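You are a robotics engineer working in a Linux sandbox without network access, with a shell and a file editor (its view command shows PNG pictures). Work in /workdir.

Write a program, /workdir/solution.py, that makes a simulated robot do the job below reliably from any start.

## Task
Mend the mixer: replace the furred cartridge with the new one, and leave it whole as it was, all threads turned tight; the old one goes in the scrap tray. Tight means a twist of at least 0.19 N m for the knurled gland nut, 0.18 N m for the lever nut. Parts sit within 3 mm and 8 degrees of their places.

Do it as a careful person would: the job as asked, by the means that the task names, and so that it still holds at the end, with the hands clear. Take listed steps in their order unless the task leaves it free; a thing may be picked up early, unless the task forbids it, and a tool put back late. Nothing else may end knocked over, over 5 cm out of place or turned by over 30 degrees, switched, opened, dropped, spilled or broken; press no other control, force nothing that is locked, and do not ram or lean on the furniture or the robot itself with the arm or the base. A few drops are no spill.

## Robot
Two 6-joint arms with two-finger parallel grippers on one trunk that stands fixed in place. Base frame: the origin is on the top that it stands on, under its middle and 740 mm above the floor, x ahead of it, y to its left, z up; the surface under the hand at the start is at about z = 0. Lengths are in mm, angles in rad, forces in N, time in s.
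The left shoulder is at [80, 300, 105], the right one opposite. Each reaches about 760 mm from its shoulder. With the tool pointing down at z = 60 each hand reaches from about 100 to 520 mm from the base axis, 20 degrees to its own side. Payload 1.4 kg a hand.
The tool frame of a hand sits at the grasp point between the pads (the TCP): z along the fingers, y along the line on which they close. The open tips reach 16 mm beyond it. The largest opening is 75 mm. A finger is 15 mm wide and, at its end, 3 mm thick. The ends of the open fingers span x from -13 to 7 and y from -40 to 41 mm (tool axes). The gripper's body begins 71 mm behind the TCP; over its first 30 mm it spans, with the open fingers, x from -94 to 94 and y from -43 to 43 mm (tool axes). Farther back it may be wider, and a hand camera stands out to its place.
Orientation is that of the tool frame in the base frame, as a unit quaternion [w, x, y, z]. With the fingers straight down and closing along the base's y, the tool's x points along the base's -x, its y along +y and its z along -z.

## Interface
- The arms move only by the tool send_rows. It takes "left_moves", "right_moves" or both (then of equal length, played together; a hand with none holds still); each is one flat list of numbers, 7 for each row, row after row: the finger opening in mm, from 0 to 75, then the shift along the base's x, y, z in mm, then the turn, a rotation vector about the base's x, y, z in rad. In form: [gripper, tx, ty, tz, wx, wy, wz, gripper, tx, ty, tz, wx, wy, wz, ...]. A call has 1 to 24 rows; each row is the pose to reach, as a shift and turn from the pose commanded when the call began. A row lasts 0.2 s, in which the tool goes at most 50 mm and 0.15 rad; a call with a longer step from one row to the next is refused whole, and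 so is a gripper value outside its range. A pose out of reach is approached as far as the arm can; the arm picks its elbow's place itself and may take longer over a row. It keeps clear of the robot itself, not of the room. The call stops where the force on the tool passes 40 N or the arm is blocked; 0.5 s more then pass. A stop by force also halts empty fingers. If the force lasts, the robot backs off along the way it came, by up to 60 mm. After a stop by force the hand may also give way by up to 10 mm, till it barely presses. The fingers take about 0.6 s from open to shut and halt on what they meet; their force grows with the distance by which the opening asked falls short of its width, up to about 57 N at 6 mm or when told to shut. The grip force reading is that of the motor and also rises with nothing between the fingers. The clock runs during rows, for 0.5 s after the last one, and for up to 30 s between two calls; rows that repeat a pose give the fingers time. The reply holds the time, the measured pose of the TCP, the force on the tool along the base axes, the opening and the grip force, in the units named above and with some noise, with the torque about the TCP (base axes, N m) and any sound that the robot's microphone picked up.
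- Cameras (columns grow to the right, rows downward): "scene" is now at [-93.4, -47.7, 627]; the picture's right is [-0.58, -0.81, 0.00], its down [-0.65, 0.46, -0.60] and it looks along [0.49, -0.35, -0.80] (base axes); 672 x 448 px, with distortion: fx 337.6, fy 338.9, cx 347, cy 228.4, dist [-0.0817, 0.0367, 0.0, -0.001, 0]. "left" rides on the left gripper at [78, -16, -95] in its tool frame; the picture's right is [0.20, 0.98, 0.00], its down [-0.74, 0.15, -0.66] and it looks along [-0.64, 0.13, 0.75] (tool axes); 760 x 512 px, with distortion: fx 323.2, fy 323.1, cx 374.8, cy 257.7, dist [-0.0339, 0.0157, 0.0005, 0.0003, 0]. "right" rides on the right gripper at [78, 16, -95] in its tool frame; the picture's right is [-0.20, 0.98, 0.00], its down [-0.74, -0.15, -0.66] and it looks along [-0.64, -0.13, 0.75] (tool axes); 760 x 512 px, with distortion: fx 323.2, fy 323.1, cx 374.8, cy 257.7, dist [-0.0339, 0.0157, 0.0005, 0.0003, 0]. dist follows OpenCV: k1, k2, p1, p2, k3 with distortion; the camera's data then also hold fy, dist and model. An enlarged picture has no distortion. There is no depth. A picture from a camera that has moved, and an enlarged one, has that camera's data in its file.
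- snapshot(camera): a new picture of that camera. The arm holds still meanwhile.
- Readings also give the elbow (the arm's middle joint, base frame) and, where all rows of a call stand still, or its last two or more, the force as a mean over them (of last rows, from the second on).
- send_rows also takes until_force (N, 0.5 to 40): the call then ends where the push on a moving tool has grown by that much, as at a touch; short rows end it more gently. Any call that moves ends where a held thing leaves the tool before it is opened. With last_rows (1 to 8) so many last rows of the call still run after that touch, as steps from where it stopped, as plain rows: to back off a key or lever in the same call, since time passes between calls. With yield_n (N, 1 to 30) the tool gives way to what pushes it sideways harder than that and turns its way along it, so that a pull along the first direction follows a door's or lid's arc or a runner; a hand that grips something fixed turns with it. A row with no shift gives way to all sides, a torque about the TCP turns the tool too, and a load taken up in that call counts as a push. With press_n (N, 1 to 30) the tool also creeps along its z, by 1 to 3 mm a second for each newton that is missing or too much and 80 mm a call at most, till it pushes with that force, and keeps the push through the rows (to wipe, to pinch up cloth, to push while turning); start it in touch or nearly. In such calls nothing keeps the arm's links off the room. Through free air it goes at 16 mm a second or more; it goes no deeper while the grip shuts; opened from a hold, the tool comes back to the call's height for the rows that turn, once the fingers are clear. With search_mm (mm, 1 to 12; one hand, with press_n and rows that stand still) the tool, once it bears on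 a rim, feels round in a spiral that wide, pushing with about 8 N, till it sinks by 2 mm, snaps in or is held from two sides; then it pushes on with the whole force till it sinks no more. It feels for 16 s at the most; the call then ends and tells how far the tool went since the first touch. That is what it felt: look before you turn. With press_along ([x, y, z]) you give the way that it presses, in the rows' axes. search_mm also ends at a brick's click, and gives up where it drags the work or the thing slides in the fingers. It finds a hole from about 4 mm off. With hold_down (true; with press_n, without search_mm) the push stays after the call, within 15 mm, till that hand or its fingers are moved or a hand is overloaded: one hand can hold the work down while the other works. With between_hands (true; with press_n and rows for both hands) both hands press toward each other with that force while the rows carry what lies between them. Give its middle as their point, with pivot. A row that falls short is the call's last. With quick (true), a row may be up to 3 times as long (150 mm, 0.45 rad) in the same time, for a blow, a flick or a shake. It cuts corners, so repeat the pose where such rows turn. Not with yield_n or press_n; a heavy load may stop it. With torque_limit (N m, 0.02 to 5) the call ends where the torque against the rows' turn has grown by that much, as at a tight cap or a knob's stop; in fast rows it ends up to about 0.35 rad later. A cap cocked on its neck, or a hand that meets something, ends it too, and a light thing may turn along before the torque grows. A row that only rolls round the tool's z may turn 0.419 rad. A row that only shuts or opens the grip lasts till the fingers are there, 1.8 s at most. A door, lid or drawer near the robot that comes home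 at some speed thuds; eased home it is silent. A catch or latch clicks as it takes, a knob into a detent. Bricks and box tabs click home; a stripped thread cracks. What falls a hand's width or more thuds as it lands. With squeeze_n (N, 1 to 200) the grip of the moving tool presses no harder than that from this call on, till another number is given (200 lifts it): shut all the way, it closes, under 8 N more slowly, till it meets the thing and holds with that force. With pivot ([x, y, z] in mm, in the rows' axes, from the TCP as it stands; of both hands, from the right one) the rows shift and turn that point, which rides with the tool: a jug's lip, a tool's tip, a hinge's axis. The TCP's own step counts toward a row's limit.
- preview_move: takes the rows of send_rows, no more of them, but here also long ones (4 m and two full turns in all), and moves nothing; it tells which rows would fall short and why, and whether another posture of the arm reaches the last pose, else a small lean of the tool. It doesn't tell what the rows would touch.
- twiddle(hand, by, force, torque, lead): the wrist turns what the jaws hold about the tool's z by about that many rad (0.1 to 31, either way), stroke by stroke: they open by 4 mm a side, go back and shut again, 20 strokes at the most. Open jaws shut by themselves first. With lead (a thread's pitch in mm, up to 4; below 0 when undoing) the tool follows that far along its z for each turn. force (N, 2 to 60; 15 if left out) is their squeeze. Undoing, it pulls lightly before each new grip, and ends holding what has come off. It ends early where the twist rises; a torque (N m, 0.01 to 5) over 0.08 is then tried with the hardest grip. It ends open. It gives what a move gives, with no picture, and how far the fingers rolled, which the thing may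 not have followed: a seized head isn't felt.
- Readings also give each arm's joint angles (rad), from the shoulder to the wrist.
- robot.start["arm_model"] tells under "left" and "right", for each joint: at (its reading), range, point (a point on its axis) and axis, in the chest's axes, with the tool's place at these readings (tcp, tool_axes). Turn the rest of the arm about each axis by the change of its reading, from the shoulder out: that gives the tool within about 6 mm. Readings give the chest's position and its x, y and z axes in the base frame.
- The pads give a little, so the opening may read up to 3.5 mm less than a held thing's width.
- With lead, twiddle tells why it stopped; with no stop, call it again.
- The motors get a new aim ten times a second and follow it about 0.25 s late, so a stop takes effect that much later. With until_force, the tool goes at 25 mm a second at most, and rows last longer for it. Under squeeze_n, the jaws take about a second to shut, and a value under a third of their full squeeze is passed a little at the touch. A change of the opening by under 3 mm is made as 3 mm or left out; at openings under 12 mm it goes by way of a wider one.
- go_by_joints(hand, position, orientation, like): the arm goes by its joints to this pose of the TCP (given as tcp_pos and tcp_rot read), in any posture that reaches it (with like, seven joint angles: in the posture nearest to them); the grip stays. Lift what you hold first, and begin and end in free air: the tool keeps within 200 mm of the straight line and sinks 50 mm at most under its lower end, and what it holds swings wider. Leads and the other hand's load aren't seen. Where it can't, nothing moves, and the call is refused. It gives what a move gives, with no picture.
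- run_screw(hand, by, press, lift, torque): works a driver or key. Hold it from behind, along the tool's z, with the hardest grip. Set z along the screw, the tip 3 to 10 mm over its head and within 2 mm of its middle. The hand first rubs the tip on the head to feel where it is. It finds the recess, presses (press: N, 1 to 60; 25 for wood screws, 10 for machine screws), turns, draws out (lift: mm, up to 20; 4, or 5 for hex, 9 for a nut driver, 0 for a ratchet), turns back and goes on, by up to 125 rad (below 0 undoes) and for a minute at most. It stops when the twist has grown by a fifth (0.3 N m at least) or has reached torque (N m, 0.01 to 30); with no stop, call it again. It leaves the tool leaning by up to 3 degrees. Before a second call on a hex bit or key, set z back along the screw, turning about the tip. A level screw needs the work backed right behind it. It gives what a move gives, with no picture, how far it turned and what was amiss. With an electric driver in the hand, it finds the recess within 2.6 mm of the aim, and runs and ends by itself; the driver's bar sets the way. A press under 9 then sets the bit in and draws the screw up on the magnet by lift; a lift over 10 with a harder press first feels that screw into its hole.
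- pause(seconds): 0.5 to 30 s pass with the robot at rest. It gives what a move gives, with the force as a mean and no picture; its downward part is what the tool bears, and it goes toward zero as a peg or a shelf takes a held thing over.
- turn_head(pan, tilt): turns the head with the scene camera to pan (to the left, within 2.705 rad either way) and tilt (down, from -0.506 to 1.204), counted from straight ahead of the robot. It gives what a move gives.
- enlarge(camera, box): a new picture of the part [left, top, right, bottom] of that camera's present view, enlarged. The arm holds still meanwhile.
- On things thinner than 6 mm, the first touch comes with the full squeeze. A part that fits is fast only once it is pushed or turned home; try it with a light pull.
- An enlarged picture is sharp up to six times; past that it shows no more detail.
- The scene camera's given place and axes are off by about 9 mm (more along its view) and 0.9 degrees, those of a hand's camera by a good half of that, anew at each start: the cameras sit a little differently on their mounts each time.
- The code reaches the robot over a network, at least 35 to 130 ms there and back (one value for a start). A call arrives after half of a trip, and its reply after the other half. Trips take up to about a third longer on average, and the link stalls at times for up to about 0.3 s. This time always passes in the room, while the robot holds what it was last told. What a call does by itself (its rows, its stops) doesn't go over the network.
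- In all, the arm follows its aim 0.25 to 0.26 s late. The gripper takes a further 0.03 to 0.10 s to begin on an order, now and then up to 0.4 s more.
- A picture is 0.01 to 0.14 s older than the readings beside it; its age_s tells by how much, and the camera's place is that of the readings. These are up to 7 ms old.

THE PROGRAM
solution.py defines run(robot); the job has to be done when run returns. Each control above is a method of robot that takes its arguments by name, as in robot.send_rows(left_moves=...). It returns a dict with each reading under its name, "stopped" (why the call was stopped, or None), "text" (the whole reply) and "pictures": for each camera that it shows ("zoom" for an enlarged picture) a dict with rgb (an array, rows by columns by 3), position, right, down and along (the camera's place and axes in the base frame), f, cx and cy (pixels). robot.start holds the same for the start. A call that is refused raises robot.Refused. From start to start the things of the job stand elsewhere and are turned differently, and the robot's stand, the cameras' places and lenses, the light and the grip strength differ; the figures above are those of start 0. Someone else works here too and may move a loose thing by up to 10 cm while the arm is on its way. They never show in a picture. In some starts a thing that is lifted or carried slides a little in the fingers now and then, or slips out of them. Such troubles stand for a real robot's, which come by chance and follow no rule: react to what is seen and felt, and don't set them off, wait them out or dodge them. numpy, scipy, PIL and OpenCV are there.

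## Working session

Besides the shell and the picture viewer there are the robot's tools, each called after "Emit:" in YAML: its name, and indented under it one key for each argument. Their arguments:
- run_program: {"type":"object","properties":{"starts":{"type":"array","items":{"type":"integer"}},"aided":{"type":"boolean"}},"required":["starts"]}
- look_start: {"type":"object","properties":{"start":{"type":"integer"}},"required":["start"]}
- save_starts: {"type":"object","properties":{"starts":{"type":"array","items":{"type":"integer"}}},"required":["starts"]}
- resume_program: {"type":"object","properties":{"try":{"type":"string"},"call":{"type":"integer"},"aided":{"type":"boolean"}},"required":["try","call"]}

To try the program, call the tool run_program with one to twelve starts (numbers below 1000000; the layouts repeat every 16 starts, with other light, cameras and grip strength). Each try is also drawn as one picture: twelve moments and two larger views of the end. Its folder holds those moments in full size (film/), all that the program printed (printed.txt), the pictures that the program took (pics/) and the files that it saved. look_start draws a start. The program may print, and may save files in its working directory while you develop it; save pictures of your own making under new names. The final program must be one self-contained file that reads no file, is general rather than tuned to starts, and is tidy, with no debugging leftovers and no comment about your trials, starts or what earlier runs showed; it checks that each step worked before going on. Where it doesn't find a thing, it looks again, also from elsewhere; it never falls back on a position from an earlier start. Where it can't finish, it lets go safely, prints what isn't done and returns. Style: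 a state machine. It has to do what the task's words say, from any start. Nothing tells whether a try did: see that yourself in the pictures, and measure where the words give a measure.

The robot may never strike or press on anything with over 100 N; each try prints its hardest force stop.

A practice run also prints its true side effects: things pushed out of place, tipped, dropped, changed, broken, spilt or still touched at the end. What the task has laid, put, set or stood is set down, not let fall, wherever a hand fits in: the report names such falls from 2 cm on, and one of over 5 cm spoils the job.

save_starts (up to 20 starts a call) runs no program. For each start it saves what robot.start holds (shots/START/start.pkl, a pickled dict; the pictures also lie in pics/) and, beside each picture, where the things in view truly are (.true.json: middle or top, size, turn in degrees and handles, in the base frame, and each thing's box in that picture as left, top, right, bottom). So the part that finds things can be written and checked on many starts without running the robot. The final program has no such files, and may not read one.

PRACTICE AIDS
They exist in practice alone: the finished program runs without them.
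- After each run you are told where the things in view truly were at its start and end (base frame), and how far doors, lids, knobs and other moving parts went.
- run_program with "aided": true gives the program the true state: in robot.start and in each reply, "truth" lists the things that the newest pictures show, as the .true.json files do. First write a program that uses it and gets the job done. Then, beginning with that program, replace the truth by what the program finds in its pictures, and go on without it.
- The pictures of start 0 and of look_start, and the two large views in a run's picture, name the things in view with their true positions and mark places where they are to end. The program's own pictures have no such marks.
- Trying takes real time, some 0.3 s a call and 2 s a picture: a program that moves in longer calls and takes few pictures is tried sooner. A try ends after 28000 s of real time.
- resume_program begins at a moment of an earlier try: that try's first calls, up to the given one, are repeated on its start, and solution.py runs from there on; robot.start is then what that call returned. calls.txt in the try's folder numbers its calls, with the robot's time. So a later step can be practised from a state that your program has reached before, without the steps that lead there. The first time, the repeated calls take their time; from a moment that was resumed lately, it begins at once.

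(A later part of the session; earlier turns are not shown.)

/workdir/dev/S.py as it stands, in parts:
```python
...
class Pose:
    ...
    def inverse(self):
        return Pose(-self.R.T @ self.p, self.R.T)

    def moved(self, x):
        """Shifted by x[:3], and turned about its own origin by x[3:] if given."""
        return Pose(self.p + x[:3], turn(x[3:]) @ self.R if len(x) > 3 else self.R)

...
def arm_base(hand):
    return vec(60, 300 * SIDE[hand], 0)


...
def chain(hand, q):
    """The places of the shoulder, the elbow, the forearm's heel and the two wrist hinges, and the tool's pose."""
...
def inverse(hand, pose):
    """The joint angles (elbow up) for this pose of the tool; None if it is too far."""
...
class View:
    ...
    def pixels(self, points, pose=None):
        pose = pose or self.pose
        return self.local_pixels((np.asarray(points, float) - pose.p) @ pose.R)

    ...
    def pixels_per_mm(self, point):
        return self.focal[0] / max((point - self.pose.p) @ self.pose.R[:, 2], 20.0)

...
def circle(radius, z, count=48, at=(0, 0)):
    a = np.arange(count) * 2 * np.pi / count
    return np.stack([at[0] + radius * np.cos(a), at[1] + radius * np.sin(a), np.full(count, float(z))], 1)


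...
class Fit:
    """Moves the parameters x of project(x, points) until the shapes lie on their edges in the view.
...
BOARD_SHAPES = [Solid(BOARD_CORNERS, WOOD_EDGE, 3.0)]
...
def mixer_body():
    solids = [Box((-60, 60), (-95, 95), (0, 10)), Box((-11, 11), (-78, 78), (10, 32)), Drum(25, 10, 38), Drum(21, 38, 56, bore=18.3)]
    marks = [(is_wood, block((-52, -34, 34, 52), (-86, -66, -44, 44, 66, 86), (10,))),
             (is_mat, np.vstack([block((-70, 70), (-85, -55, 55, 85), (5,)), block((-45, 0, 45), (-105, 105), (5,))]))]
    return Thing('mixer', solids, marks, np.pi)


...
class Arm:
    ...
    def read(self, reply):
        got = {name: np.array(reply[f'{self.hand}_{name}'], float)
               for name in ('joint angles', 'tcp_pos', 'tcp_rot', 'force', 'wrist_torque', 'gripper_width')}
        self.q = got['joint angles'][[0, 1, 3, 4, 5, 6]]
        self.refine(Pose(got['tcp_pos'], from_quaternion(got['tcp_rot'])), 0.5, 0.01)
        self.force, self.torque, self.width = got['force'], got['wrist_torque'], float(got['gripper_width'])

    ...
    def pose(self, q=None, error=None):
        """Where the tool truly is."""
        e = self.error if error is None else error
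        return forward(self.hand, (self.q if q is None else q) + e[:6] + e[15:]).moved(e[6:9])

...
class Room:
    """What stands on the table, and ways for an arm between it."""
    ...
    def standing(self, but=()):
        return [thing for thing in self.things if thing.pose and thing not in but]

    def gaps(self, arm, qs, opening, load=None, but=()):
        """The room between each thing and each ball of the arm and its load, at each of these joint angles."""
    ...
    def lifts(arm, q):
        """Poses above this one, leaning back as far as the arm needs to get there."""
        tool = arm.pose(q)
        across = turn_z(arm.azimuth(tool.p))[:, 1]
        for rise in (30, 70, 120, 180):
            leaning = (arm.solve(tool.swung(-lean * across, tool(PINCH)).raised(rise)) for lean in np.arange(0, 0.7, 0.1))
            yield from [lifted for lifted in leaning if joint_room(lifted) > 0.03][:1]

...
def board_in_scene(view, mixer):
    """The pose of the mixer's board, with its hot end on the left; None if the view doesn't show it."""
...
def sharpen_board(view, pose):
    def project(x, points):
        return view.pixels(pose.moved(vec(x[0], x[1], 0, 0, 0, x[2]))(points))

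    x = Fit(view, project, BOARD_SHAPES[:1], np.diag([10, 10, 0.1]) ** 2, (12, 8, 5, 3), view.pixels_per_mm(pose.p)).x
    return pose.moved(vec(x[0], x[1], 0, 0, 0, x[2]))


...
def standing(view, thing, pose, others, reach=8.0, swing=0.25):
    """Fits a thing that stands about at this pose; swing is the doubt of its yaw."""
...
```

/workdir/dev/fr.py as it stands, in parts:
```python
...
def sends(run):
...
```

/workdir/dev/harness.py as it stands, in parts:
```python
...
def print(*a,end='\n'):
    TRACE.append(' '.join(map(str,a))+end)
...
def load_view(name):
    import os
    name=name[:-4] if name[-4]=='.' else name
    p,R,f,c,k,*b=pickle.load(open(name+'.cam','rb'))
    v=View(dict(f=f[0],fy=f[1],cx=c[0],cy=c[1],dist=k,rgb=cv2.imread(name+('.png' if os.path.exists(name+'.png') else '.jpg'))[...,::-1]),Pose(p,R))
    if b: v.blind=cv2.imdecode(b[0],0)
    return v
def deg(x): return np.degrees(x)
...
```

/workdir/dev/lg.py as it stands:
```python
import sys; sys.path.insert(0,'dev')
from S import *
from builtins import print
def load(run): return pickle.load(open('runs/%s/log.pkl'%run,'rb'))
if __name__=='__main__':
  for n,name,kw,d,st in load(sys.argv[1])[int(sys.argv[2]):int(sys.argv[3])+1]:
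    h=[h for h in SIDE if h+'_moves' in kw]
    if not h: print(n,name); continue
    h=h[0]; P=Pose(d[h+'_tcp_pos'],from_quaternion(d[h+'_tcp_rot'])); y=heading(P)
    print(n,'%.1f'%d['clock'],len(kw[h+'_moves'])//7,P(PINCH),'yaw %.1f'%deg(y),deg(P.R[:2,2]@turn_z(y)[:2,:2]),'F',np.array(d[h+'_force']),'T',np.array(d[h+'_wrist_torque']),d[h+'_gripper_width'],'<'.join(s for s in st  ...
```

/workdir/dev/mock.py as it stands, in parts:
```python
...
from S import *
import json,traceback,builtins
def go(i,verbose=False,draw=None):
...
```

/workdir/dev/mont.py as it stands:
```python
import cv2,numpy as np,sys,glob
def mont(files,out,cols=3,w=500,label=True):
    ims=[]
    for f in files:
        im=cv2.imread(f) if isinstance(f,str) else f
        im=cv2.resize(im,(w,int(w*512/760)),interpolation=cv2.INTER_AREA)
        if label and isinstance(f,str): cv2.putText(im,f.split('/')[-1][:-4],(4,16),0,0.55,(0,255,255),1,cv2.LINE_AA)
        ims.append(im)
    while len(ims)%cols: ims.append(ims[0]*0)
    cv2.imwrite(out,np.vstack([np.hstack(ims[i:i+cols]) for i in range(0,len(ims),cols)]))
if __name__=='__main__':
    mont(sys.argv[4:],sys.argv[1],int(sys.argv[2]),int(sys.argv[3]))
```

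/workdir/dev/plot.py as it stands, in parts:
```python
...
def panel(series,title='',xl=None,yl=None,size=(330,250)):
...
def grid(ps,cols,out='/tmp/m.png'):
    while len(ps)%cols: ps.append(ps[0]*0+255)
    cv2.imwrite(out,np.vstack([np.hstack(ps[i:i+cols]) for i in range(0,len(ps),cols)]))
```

View /tmp/m.png

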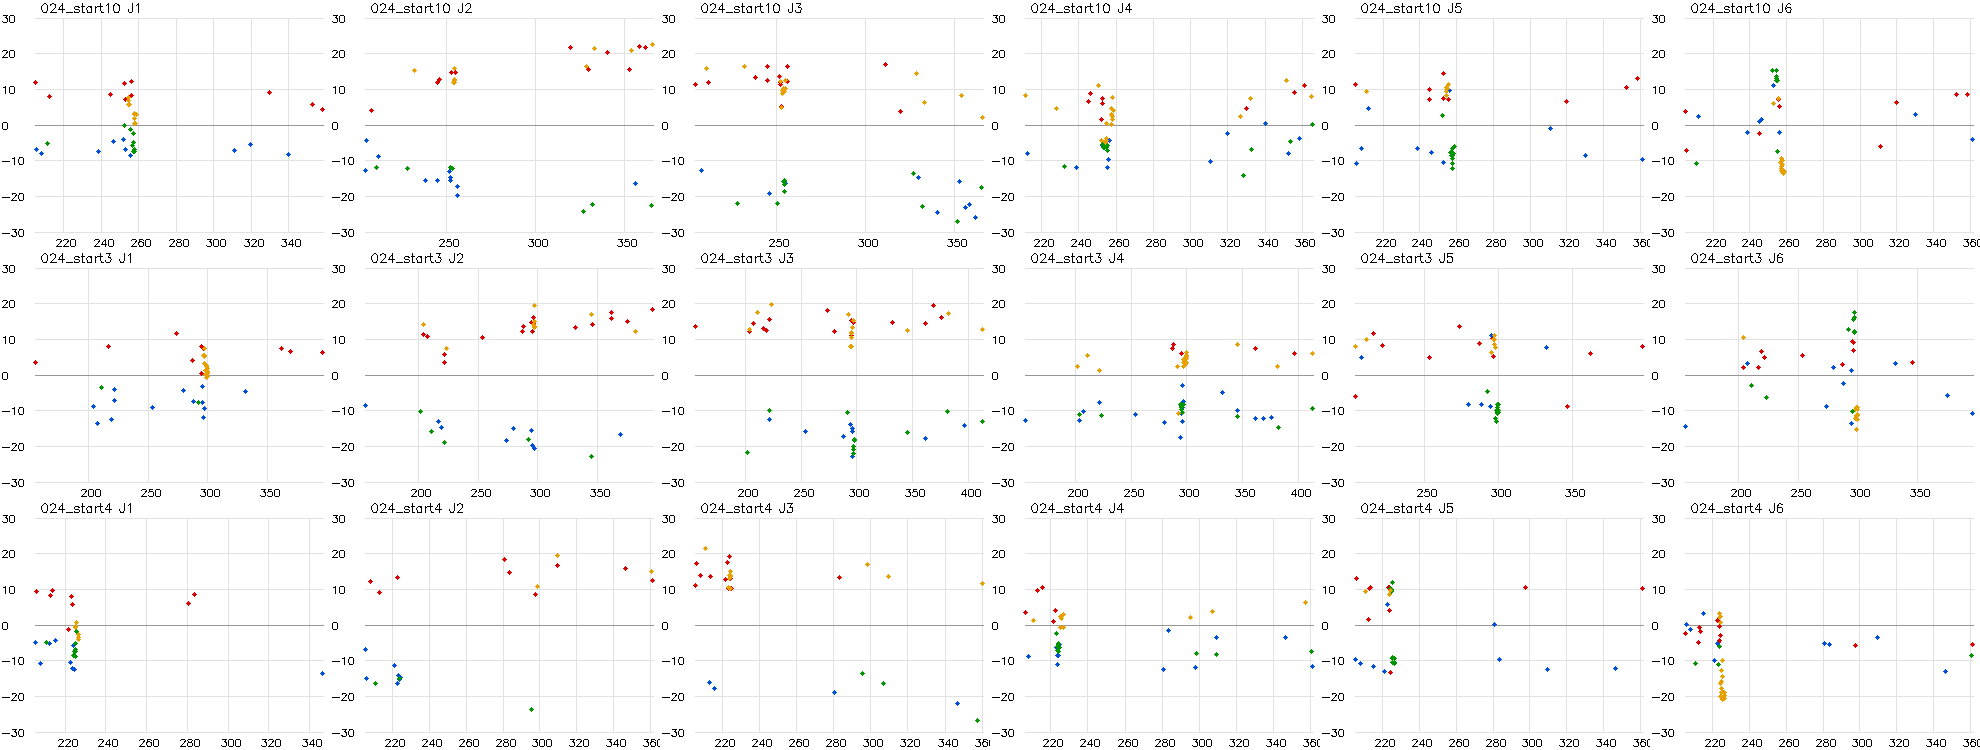

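```bash
cd /workdir && cat > dev/tq.py <<'E'
import sys,re; sys.path.insert(0,'dev')
from plot import *
ps=[]
for run in sys.argv[1:]:
    X=np.array(re.findall(r'(\d+\.\d\d):(-?\d\.\d\d):(-?\d+\.\d)',open('runs/%s/trace.txt'%run).read()),float)
    ps+=[panel([(X[:,0],X[:,1],1)],run+' torque',size=(900,260)),panel([(X[:,0],X[:,2],1)],run+' z',size=(900,260))]
grid(ps,2)
E
python3 dev/tq.py 024_start10 024_start3; python3 dev/lg.py 024_start10 478 491;  python3 dev/lg.py 024_start3 449 459
```

```text
478 773.9 4 [ 251.95 -133.6    69.53] yaw 9.0 [23.34 -0.58] F [-3.4 -4.   2.6] T [ 0.18 -0.11  0.11] 49.2 follow<roll<tighten<run<run<<module>
479 775.3 4 [ 252.04 -133.41   69.45] yaw 3.5 [23.53 -0.58] F [-2.9 -2.3  3.1] T [ 0.25 -0.14  0.09] 49.2 follow<roll<tighten<run<run<<module>
480 776.7 4 [ 252.06 -133.51   69.66] yaw -2.4 [23.66 -0.81] F [-2.3 -3.7  1.3] T [ 0.34 -0.21  0.07] 49.0 follow<roll<tighten<run<run<<module>
481 778.2 4 [ 252.56 -132.76   69.69] yaw -8.2 [23.97 -0.82] F [-2.1 -3.7  2.1] T [ 0.41 -0.19  0.03] 49.0 follow<roll<tighten<run<run<<module>
482 779.6 4 [ 252.45 -132.57   69.8 ] yaw -13.8 [24.   -0.77] F [-2.5 -2.9  2.3] T [ 0.09 -0.11  0.05] 49.0 follow<roll<tighten<run<run<<module>
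483 781.0 4 [ 252.8  -132.38   70.21] yaw -19.6 [24.1  -0.68] F [-4.  -3.5  2.3] T [ 0.32 -0.27  0.09] 49.0 follow<roll<tighten<run<run<<module>
484 782.4 4 [ 252.83 -131.81   70.33] yaw -25.4 [24.36 -0.67] F [-2.7 -4.   3.2] T [ 0.4  -0.26  0.06] 49.0 follow<roll<tighten<run<run<<module>
485 783.7 4 [ 254.15 -132.88   70.53] yaw -31.3 [24.34 -0.59] F [-4.1 -3.1  2.7] T [ 0.37 -0.38  0.1 ] 49.0 follow<roll<tighten<run<run<<module>
486 785.1 4 [ 253.43 -131.67   70.44] yaw -36.9 [24.44 -0.77] F [-3.9 -5.1  0.5] T [ 0.52 -0.41  0.2 ] 49.0 follow<roll<tighten<run<run<<module>
487 786.5 4 [ 254.49 -132.8    70.46] yaw -42.4 [24.57 -0.86] F [-4.2 -4.1  1.1] T [ 0.62 -0.41  0.31] 49.0 follow<roll<tighten<run<run<<module>
488 787.9 4 [ 254.5  -132.96   70.59] yaw -47.2 [24.87 -0.79] F [-3.6 -4.1  0.7] T [ 0.34 -0.24  0.38] 49.0 follow<roll<tighten<run<run<<module>
489 788.7 1 [ 253.9  -132.12   70.97] yaw -47.0 [24.73 -0.79] F [-0.2  0.3 -1.1] T [ 0.42 -0.23  0.29] 49.0 bear<let_go<tighten<run<run<<module>
490 789.7 1 [ 253.73 -132.11   70.98] yaw -46.9 [24.78 -0.66] F [ 0.2  0.3 -0.7] T [-0.01  0.01 -0.01] 70.2 grip<let_go<tighten<run<run
491 792.4 10 [ 256.05 -132.88   67.46] yaw 41.4 [23.64 -0.19] F [2.2 1.3 0.9] T [-0.05 -0.01  0.04] 70.2 follow<roll<tighten<run<run<<module>
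449 728.4 4 [ 298.   -125.25   71.34] yaw -5.3 [23.41  0.6 ] F [-2.4 -3.5  1.6] T [ 0.38 -0.13  0.05] 49.3 follow<roll<tighten<run<run<<module>
450 729.8 4 [ 297.98 -124.86   71.41] yaw -11.0 [23.14  0.62] F [-2.3 -5.   1. ] T [ 0.47 -0.15  0.12] 49.3 follow<roll<tighten<run<run<<module>
451 731.1 4 [ 298.   -124.61   71.32] yaw -16.0 [23.22  0.62] F [-1.4 -3.7  1.6] T [0.12 0.   0.14] 49.3 follow<roll<tighten<run<run<<module>
452 732.5 4 [ 298.13 -124.52   71.2 ] yaw -20.9 [23.02  0.68] F [-1.8 -5.1 -0.8] T [ 0.41 -0.2   0.26] 49.3 follow<roll<tighten<run<run<<module>
453 733.9 4 [ 298.15 -124.16   70.89] yaw -25.7 [23.    0.51] F [-2.9 -4.7  0.9] T [ 0.49 -0.24  0.32] 49.3 follow<roll<tighten<run<run<<module>
454 735.2 4 [ 298.34 -124.11   70.7 ] yaw -30.5 [23.06  0.24] F [-3.  -4.7 -0.2] T [ 0.61 -0.23  0.31] 49.3 follow<roll<tighten<run<run<<module>
455 736.6 4 [ 298.98 -125.23   70.98] yaw -35.1 [22.86  0.28] F [-1.3 -2.5  1.1] T [0.09 0.01 0.33] 49.3 follow<roll<tighten<run<run<<module>
456 738.0 4 [ 297.66 -124.03   70.65] yaw -39.4 [22.52  0.06] F [-2.7 -3.4 -0.2] T [ 0.33 -0.23  0.4 ] 49.2 follow<roll<tighten<run<run<<module>
457 738.8 1 [ 297.69 -123.81   70.95] yaw -39.2 [22.57  0.17] F [-0.8 -1.7 -0.2] T [ 0.41 -0.32  0.26] 49.2 bear<let_go<tighten<run<run<<module>
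458 739.7 1 [ 297.6  -123.8    71.05] yaw -39.1 [22.58  0.15] F [-0.7 -0.2  0.3] T [-0.01 -0.03  0.02] 70.2 grip<let_go<tighten<run<run
459 742.1 9 [ 301.36 -124.69   70.94] yaw 38.1 [24.38 -0.  ] F [0.5 1.8 0.6] T [-0.03  0.01 -0.01] 70.2 follow<roll<tighten<run<run<<module>
```

View /tmp/m.png

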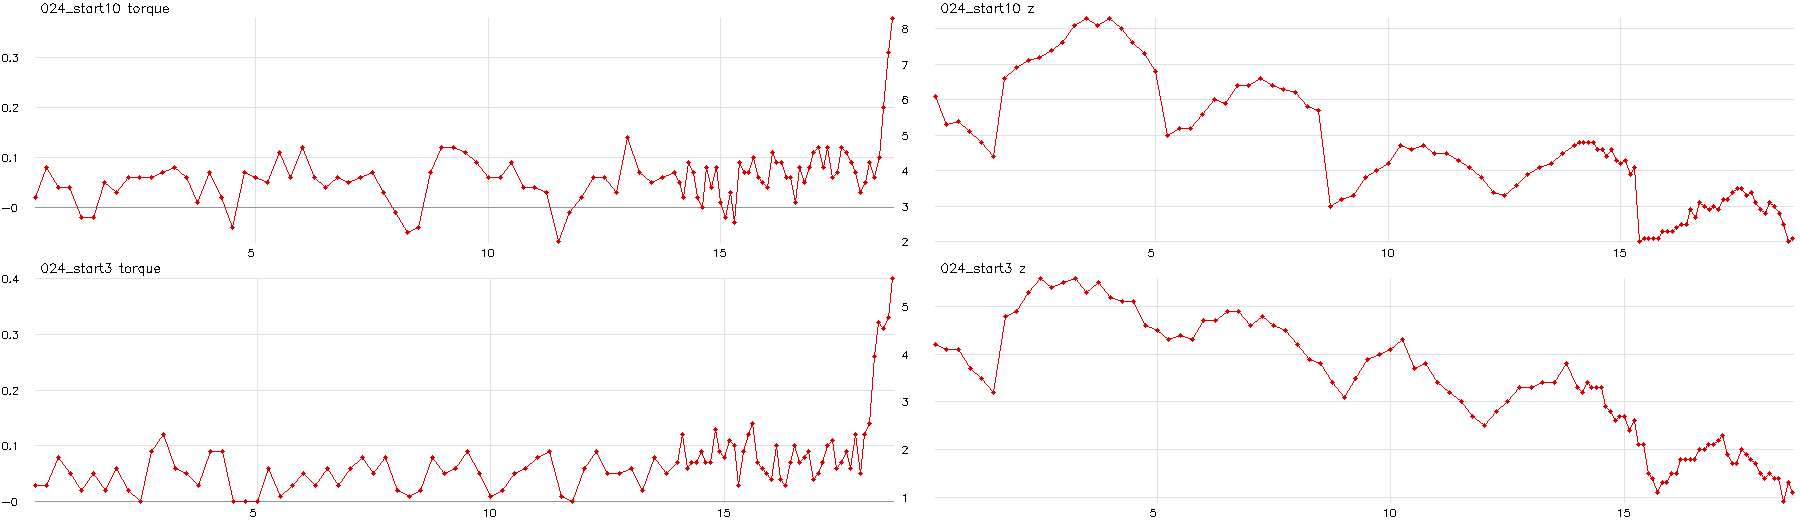

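```bash
cd /workdir && cat > dev/t5.py <<'E'
import sys; sys.path.insert(0,'dev')
from lg import *
from mont import mont
run=sys.argv[1]; import glob
sv=load_view(sorted(glob.glob('runs/%s/s0*.jpg'%run))[0]); mixer=mixer_body()
B=sharpen_board(load_view(sorted(glob.glob('runs/%s/s0*.jpg'%run))[1]),board_in_scene(sv,mixer)); print(B.p,deg(B.yaw))
ims=[]
for n in sys.argv[2:]:
    v=load_view('runs/%s/v%04d'%(run,int(n))); cam=v.pose; sc=v.pixels_per_mm(B.p)
    pr=lambda x,p: v.pixels(B(p),cam.moved(x))
    f=Fit(v,pr,BOARD_SHAPES,np.diag([5,5,5,.03,.03,.03])**2,(8,4,2.5,1.5,1),sc)
    P=B([0,0,110]); d=cam((cam.moved(f.x).inverse())(P))-P
    print(n,f.x*D,'at top',d,'sd',np.sqrt(np.diag(f.spread))*D,f.count,'%.2f'%np.median(np.abs(f.miss)))
    im=np.clip(v.image,0,255).astype(np.uint8)[...,::-1].copy()
    for p,m in zip(f.seen,f.miss): cv2.circle(im,tuple(np.int32(p*16)),28,(0,0,255) if m>.25 else (255,0,0) if m<-.25 else (0,255,255),-1,cv2.LINE_AA,4)
    ims.append(im)
mont(ims,'/tmp/m.png',3,660)
E
python3 dev/t5.py 024_start10 6 8 10 12 133 295
```

```text
[ 258.65 -127.      0.  ] 0.6380263498265519
6 [-0.25 -1.28  2.18  0.48 -0.58  0.09] at top [-1.34 -0.25 -3.61] sd [3.21 3.62 2.24 0.64 0.64 0.39] [44  0  3  0  3  3  1] 0.14
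8 [ 0.78 -1.61 -0.05  0.19  0.17 -0.02] at top [-0.33  1.16  0.47] sd [1.46 1.67 0.76 0.3  0.31 0.16] [103  15   0  17  17  12  13] 0.17
10 [-0.28 -0.5   0.05 -0.03 -0.22  0.42] at top [ 0.17 -0.11 -0.38] sd [1.34 1.35 0.78 0.26 0.29 0.15] [107   0  14  19  20   9  26] 0.16
12 [ 0.55 -0.91 -0.84  0.46 -0.01  0.06] at top [-0.46 -0.3  -0.04] sd [4.07 3.41 1.28 0.58 0.88 0.2 ] [88  0  0  0 16  0  0] 0.08
133 [-0.06  0.11  0.08  0.12  0.19 -0.14] at top [ 0.32 -0.16  0.08] sd [1.15 1.28 0.62 0.26 0.27 0.14] [121   0  14  20  17   9  13] 0.14
295 [ 1.13 -0.85  0.08  0.27  0.46  0.18] at top [ 0.07  0.18 -0.15] sd [1.73 2.09 0.86 0.4  0.39 0.18] [125   0  10   0  20   7   0] 0.09
```

View /tmp/m.png

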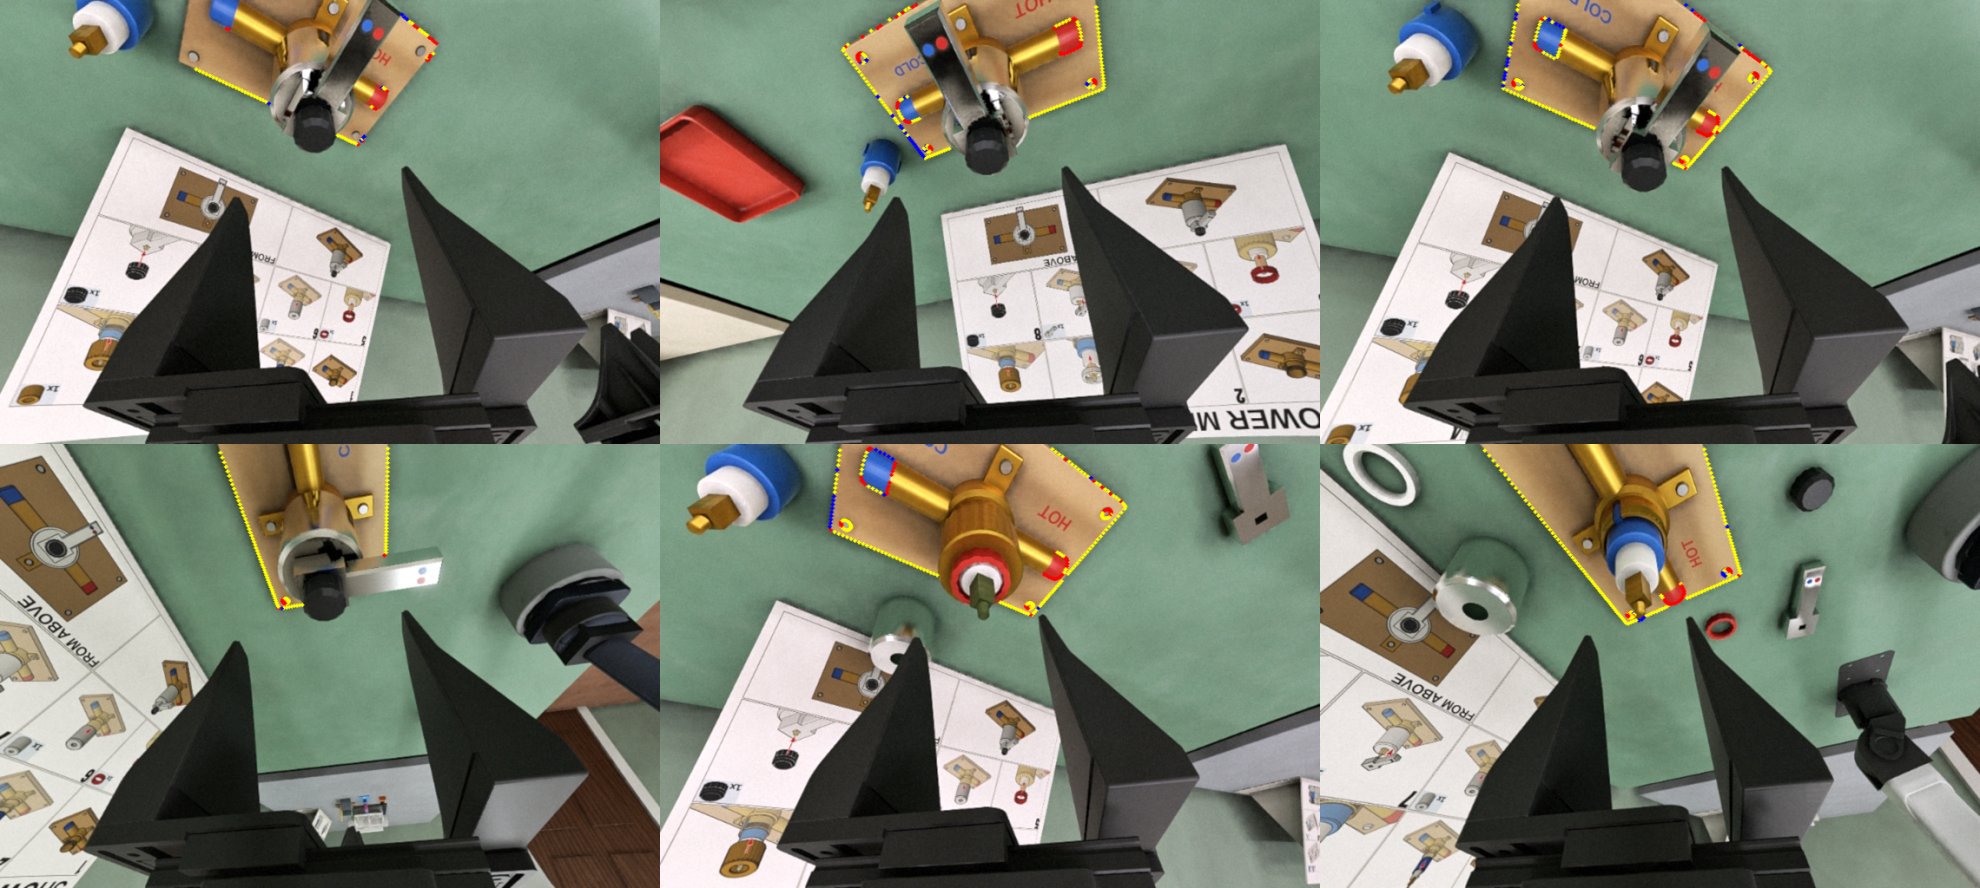

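```bash
cd /workdir && cat > dev/fr2.py <<'E'
import sys; sys.path.insert(0,'dev')
from fr import *
for j in range(5):
  for runs in [[r] for r in sys.argv[1:]]+[sys.argv[1:]]:
    A=[];b=[]
    for run in runs:
      for s in sends(run):
        if 'follow' not in s['st'] or {'press_home','draw','pass_gate'}&set(s['st']) or ('travel' not in s['st'] and ({'set_down','fit'}&set(s['st']) and 'back_off' not in s['st'])) or ('roll' in s['st'] and s['o']==0) or len(s['A'])<5: continue
        v=s['A'][-1][j]-s['A'][-5][j]
        if abs(s['q'][j]-s['q0'][j])<.02 or abs(v)<.002 or v*(s['q'][j]-s['q0'][j])<0: continue
        H,T=chain(s['h'],s['q']); r=np.linalg.norm((H-arm_base(s['h']))[:,:2],axis=1)*np.sign((H-arm_base(s['h']))[:,:2]@(H[4]-arm_base(s['h']))[:2])
        x=[r[4]/300,(r[4]-20+.8*(r[1]-20))/300,(r[4]-r[1])/300,(r[4]-r[3])/74,0][j]; sg=np.sign(v)
        A.append([sg,sg*x,1,x]); b.append(1e3*(s['A'][-1][j]-s['q'][j]))
    A=np.array(A);b=np.array(b); w=np.ones(len(b))
    for _ in range(5): c=np.linalg.lstsq(A*w[:,None],b*w,rcond=None)[0]; e=b-A@c; w=1/np.sqrt(1+(e/4)**2)
    m=A[:,3].mean(); print('J%d'%(j+1),len(runs),len(b),c,'x %.2f..%.2f'%(A[:,3].min(),A[:,3].max()),'at mean: fr %.1f bias %.1f'%(c[0]+c[1]*m,c[2]+c[3]*m),'sd %.1f'%(1.48*np.median(abs(e))))
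E
python3 dev/fr2.py 024_start10 024_start3 024_start4
```

```text
J1 1 38 [10.67 -3.72  4.37 -3.17] x 0.72..1.29 at mean: fr 7.2 bias 1.4 sd 2.5
J1 1 33 [ 6.78 -0.03 -4.78  3.86] x 0.54..1.35 at mean: fr 6.7 bias -1.0 sd 2.6
J1 1 32 [ 4.06  4.11  7.6  -9.83] x 0.72..1.30 at mean: fr 7.5 bias -0.7 sd 2.6
J1 3 103 [ 8.03 -1.12  1.29 -1.21] x 0.54..1.35 at mean: fr 7.0 bias 0.2 sd 2.9
J2 1 45 [ 4.43 12.65  0.8  -2.53] x 0.48..1.52 at mean: fr 16.9 bias -1.7 sd 2.8
J2 1 43 [ 6.97  9.19 -0.3  -2.24] x 0.13..1.61 at mean: fr 15.6 bias -2.4 sd 2.4
J2 1 34 [ 7.64  8.95 -1.29 -1.72] x 0.49..1.53 at mean: fr 15.6 bias -2.8 sd 3.2
J2 3 122 [ 6.73  9.74  0.02 -2.35] x 0.13..1.61 at mean: fr 15.9 bias -2.2 sd 2.9
J3 1 57 [  5.78  11.19  20.82 -29.03] x 0.77..0.94 at mean: fr 15.4 bias -4.1 sd 3.5
J3 1 56 [ 60.   -52.47  -7.8    8.18] x 0.79..0.94 at mean: fr 14.3 bias -0.7 sd 2.3
J3 1 40 [  1.44  17.38  65.22 -78.72] x 0.80..0.90 at mean: fr 16.4 bias -2.5 sd 2.7
J3 3 153 [ 22.47  -8.27  12.19 -16.77] x 0.77..0.94 at mean: fr 15.3 bias -2.3 sd 3.6
J4 1 56 [ 4.19 12.25 -1.75 12.51] x -0.22..0.42 at mean: fr 5.8 bias -0.1 sd 2.2
J4 1 57 [  3.62  21.34   0.9  -17.17] x -0.16..0.42 at mean: fr 7.4 bias -2.1 sd 2.6
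J4 1 44 [  8.61 -21.91  -6.29  34.72] x -0.12..0.26 at mean: fr 5.7 bias -1.6 sd 2.3
J4 3 157 [ 3.3  19.29 -0.06 -4.21] x -0.22..0.42 at mean: fr 6.1 bias -0.7 sd 3.2
J5 1 11 [8.02 0.   0.13 0.  ] x 0.00..0.00 at mean: fr 8.0 bias 0.1 sd 1.7
J5 1 12 [ 8.65  0.   -0.29  0.  ] x 0.00..0.00 at mean: fr 8.7 bias -0.3 sd 2.7
J5 1 14 [10.94  0.   -1.05  0.  ] x 0.00..0.00 at mean: fr 10.9 bias -1.0 sd 1.0
J5 3 37 [ 9.38  0.   -0.18  0.  ] x 0.00..0.00 at mean: fr 9.4 bias -0.2 sd 1.9
```

```bash
cd /workdir && cat > dev/mock2.py <<'E'
import sys; sys.path.insert(0,'dev')
import mock
from mock import *
from builtins import print
R0=Room.route
def route(s,arm,goal,opening,load=None):
    try: return R0(s,arm,goal,opening,load)
    except Trouble:
        names=[t.name for t in s.standing()]
        ends=s.gaps(arm,[arm.q,goal],opening,load).min(1,keepdims=True)
        for tag,q in (('start',arm.q),('goal',goal)):
            print(tag,arm.pose(q).p,'q',q)
            for l in s.lifts(arm,q):
                g=s.gaps(arm,np.linspace(q,l,12),opening,load); d=g-np.minimum(ends,18); k=np.unravel_index(d.argmin(),d.shape)
                print('   lift',arm.pose(l).p,'worst %.1f gap %.1f'%(d[k],g[k]),names[k[0]],'step',k[1],'ball',k[2])
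        raise
Room.route=route
for i in sys.argv[1:]: go(int(i))
E
sed -i 's/^import json,traceback,builtins/import json,traceback,builtins\nfrom builtins import print/' dev/mock.py; python3 dev/mock2.py 0 2 5 8 12 2>&1 | cut -c1-330;  python3 dev/lg.py 024_start10 97 106
```

```text
start [260.92 -91.84 151.74] q [0.8  0.05 1.65 1.24 1.57 0.  ]
   lift [260.92 -91.84 181.74] worst 0.0 gap 12.0 furred cartridge step 0 ball 0
   lift [260.04 -92.74 221.42] worst 0.0 gap 12.0 furred cartridge step 0 ball 0
   lift [258.38 -94.46 270.41] worst 0.0 gap 12.0 furred cartridge step 0 ball 0
   lift [256.89 -96.01 328.94] worst 0.0 gap 12.0 furred cartridge step 0 ball 0
goal [-69.42 -95.99  38.74] q [ 2.17 -0.07  2.22  0.88  1.41 -0.97]
   lift [-69.42 -95.99  68.74] worst 0.0 gap 14.0 table step 0 ball 34
   lift [-69.42 -95.99 108.74] worst 0.0 gap 14.0 table step 0 ball 34
   lift [-69.42 -95.99 158.74] worst 0.0 gap 14.0 table step 0 ball 34
   lift [-68.08 -98.11 218.21] worst 0.0 gap 14.0 table step 0 ball 34
0 right 6.8s arc3.6 lev(-0.0 -0.2) ->(384,-144) lev(-0.8 -0.2) ->(134,74) chr(-0.0 -0.2) ->(384,-72) red(-0.0 -0.2) ->(408,-216) arc3.8 gla(-0.0 -0.2) ->(240,84) whi(-0.0 -0.2) TROUBLE there is no free way for the arm
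start [  93.07 -128.02  170.74] q [ 1.38 -0.36  1.92  1.38  1.57 -0.  ]
   lift [  93.07 -128.02  200.74] worst 3.8 gap 21.8 post step 5 ball 7
   lift [  92.61 -130.45  239.97] worst 4.0 gap 22.0 post step 0 ball 7
   lift [  91.98 -133.71  287.94] worst 3.8 gap 21.8 foot step 11 ball 22
goal [119.02   9.61  30.74] q [1.38 0.21 1.96 0.78 1.61 0.19]
   lift [119.02   9.61  60.74] worst 0.0 gap 11.6 post step 0 ball 4
   lift [119.02   9.61 100.74] worst 0.0 gap 11.6 post step 0 ball 4
   lift [119.02   9.61 150.74] worst -2.2 gap 15.8 post step 6 ball 21
   lift [118.78   8.37 210.42] worst -4.4 gap 4.7 post step 11 ball 6
2 right 5.0s arc2.2 lev(-0.0 -0.3) ->(144,-36) lev(-0.4 -0.2) ->(225,-109) chr(-0.0 -0.3) ->(300,-48) red(-0.0 -0.2) ->(120,12) arc3.6 gla(-0.0 -0.3) ->(84,-84) whi(-0.0 -0.2) ->(192,-60) fur(-0.0 -0.2) ->(403,-148) new(-0.0 -0.3) whi(1.2 -0.2) gla(0.8 -0.4) TROUBLE there is no free way for the arm
start [193.54  85.92 165.74] q [1.24 0.59 0.88 1.48 1.57 0.  ]
   lift [193.13  84.73 195.42] worst 0.0 gap -2.6 furred cartridge step 0 ball 34
   lift [192.73  83.58 234.97] worst 0.0 gap -2.6 furred cartridge step 0 ball 34
   lift [191.98  81.42 283.73] worst 0.0 gap -2.6 furred cartridge step 0 ball 34
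   lift [191.33  79.55 342.06] worst 0.0 gap -2.6 furred cartridge step 0 ball 34
goal [-130.2    -1.86   52.74] q [ 2.14  0.32  1.72  0.9   1.53 -0.19]
   lift [-130.2    -1.86   82.74] worst 0.0 gap 15.4 table step 0 ball 34
   lift [-130.2    -1.86  122.74] worst 0.0 gap 15.4 table step 0 ball 34
   lift [-130.2    -1.86  172.74] worst 0.0 gap 15.4 table step 0 ball 34
   lift [-128.87   -3.95  231.98] worst -2.1 gap 15.9 post step 11 ball 32
5 right 6.3s arc2.4 lev(-0.0 -0.3) ->(144,-48) lev(-0.5 -0.2) ->(288,-185) chr(-0.0 -0.3) ->(216,-108) red(-0.0 -0.2) ->(120,12) arc3.8 gla(-0.0 -0.2) TROUBLE there is no free way for the arm
start [  89.45 -138.28  146.74] q [ 1.39 -0.42  2.05  1.31  1.57 -0.  ]
   lift [  89.45 -138.28  176.74] worst 10.6 gap 28.6 post step 5 ball 7
   lift [  89.23 -139.51  216.42] worst 10.8 gap 28.8 post step 0 ball 7
   lift [  88.6  -142.96  264.73] worst 3.9 gap 21.9 foot step 11 ball 22
   lift [  88.25 -144.91  323.06] worst 2.7 gap 20.7 foot step 11 ball 22
goal [114.52   0.79 119.94] q [1.38 0.2  1.61 1.23 1.59 0.18]
   lift [114.52   0.79 149.94] worst 0.0 gap 16.6 post step 0 ball 2
   lift [114.29  -0.47 189.74] worst -4.2 gap 2.3 post step 11 ball 6
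   lift [114.06  -1.71 239.42] worst -8.0 gap 10.0 post step 11 ball 16
   lift [113.44  -5.15 297.74] worst -14.2 gap 3.8 post step 11 ball 16
8 right 6.6s arc2.4 lev(0.0 -0.3) ->(312,-48) lev(-0.4 -0.2) ->(225,-121) chr(0.0 -0.3) ->(180,-72) red(-0.0 -0.2) ->(252,-72) arc3.8 gla(-0.0 -0.2) ->(288,-228) whi(-0.0 -0.2) ->(72,-108) fur(-0.0 -0.2) ->(403,-148) TROUBLE there is no free way for the arm
start [  85.58 -151.64  170.74] q [ 1.4  -0.45  1.97  1.42  1.57  0.  ]
   lift [  85.37 -152.88  200.42] worst 9.3 gap 27.3 foot step 11 ball 22
   lift [  84.96 -155.23  239.41] worst 3.3 gap 21.3 foot step 11 ball 22
   lift [  84.6  -157.35  287.94] worst -0.3 gap 17.7 foot step 11 ball 22
goal [117.62  49.01  55.74] q [1.38 0.34 1.68 1.16 1.77 1.78]
   lift [117.62  49.01  85.74] worst 1.4 gap 19.4 gland nut step 0 ball 8
   lift [117.62  49.01 125.74] worst 1.4 gap 19.4 gland nut step 0 ball 8
   lift [117.21  46.5  175.61] worst -10.2 gap 7.8 post step 11 ball 21
   lift [117.    45.26 235.35] worst -20.1 gap -2.1 post step 11 ball 21
12 right 3.4s arc2.4 lev(-0.0 -0.2) ->(228,-108) lev(-0.2 -0.2) ->(289,-223) chr(-0.0 -0.3) ->(372,-132) red(-0.0 -0.2) ->(288,-144) arc3.8 gla(-0.0 -0.2) ->(120,48) whi(-0.0 -0.2) ->(336,-300) fur(-0.0 -0.2) ->(474,-219) new(-0.0 -0.2) whi(-0.0 -0.2) TROUBLE there is no free way for the arm
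97 183.2 3 [ 255.71 -135.09  105.73] yaw -0.0 [10.61 -1.69] F [-0.6 -0.9 -0.2] T [ 0.01 -0.02 -0.02] 49.7 settle<approach<take_off<run<run
98 184.7 1 [ 255.78 -134.89  105.73] yaw -0.2 [10.5  -1.68] F [-0.5  0.4  0.1] T [ 0.01 -0.05  0.05] 29.7 grip<close_on<take_off<run<run
99 186.1 4 [ 255.13 -135.11  106.32] yaw -0.1 [10.27 -1.81] F [-3.3 -2.1 -7.1] T [-0.02 -0.06  0.01] 29.7 follow<slide<draw<take_off<run<run
100 187.5 4 [ 255.45 -134.92  106.72] yaw -0.4 [10.39 -1.77] F [ -0.4   0.3 -10.8] T [ 0.01 -0.02  0.05] 29.7 follow<slide<draw<take_off<run<run
101 188.9 4 [ 255.03 -134.29  106.92] yaw -0.2 [10.27 -1.68] F [  0.2  -1.3 -13.5] T [-0.05 -0.02 -0.01] 29.7 follow<slide<draw<take_off<run<run
102 190.3 4 [ 256.05 -134.62  109.82] yaw -0.3 [10.39 -1.78] F [ -1.7  -1.2 -16.3] T [ 0.05 -0.04 -0.06] 29.7 follow<slide<draw<take_off<run<run
103 191.7 4 [ 256.03 -134.66  112.22] yaw -0.3 [10.27 -1.56] F [ -0.6  -0.6 -16.9] T [-0.02 -0.05 -0.05] 29.7 follow<slide<draw<take_off<run<run
104 193.1 4 [ 262.45 -128.65  136.99] yaw 0.0 [13.88  1.12] F [ 0.8 -1.  -2.9] T [ 0.05 -0.02 -0.03] 29.7 follow<slide<draw<take_off<run<run
105 enlarge
106 197.6 18 [149.08  63.63  26.38] yaw 76.0 [ 9.5  -1.18] F [ 0.4 -4.9 -1.3] T [-0.01 -0.02 -0.05] 29.7 follow<travel<set_down<park<run<run
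```

```bash
cd /workdir && cat > dev/fr3.py <<'E'
import sys; sys.path.insert(0,'dev')
from fr import *
from plot import *
ps=[]
R=[[s for s in sends(run) if 'settle' in s['st'] and len(s['A'])==3 and abs(s['F'][2])<6] for run in sys.argv[1:]]
for j in range(6):
    ser=[]
    for S_ in R:
        X=np.array([(s['A'][0][j]-s['q0'][j],s['q'][j]-s['q0'][j],s['q0'][1]) for s in S_])*1e3
        f=[7,6.7+abs(15.3*np.sin(X[:,2]/1e3)+8.4),15.3,6.5,9.4,8][j]
        ser.append((X[:,0]-np.sign(X[:,0])*np.minimum(f,abs(X[:,0])),X[:,1]))
    ps.append(panel(ser,'J%d move vs pulse beyond friction'%(j+1),(-16,16),(-16,16),(640,420)))
grid(ps,3)
E
python3 dev/fr3.py 024_start10 024_start3 024_start4
```

```text
(no output)
```

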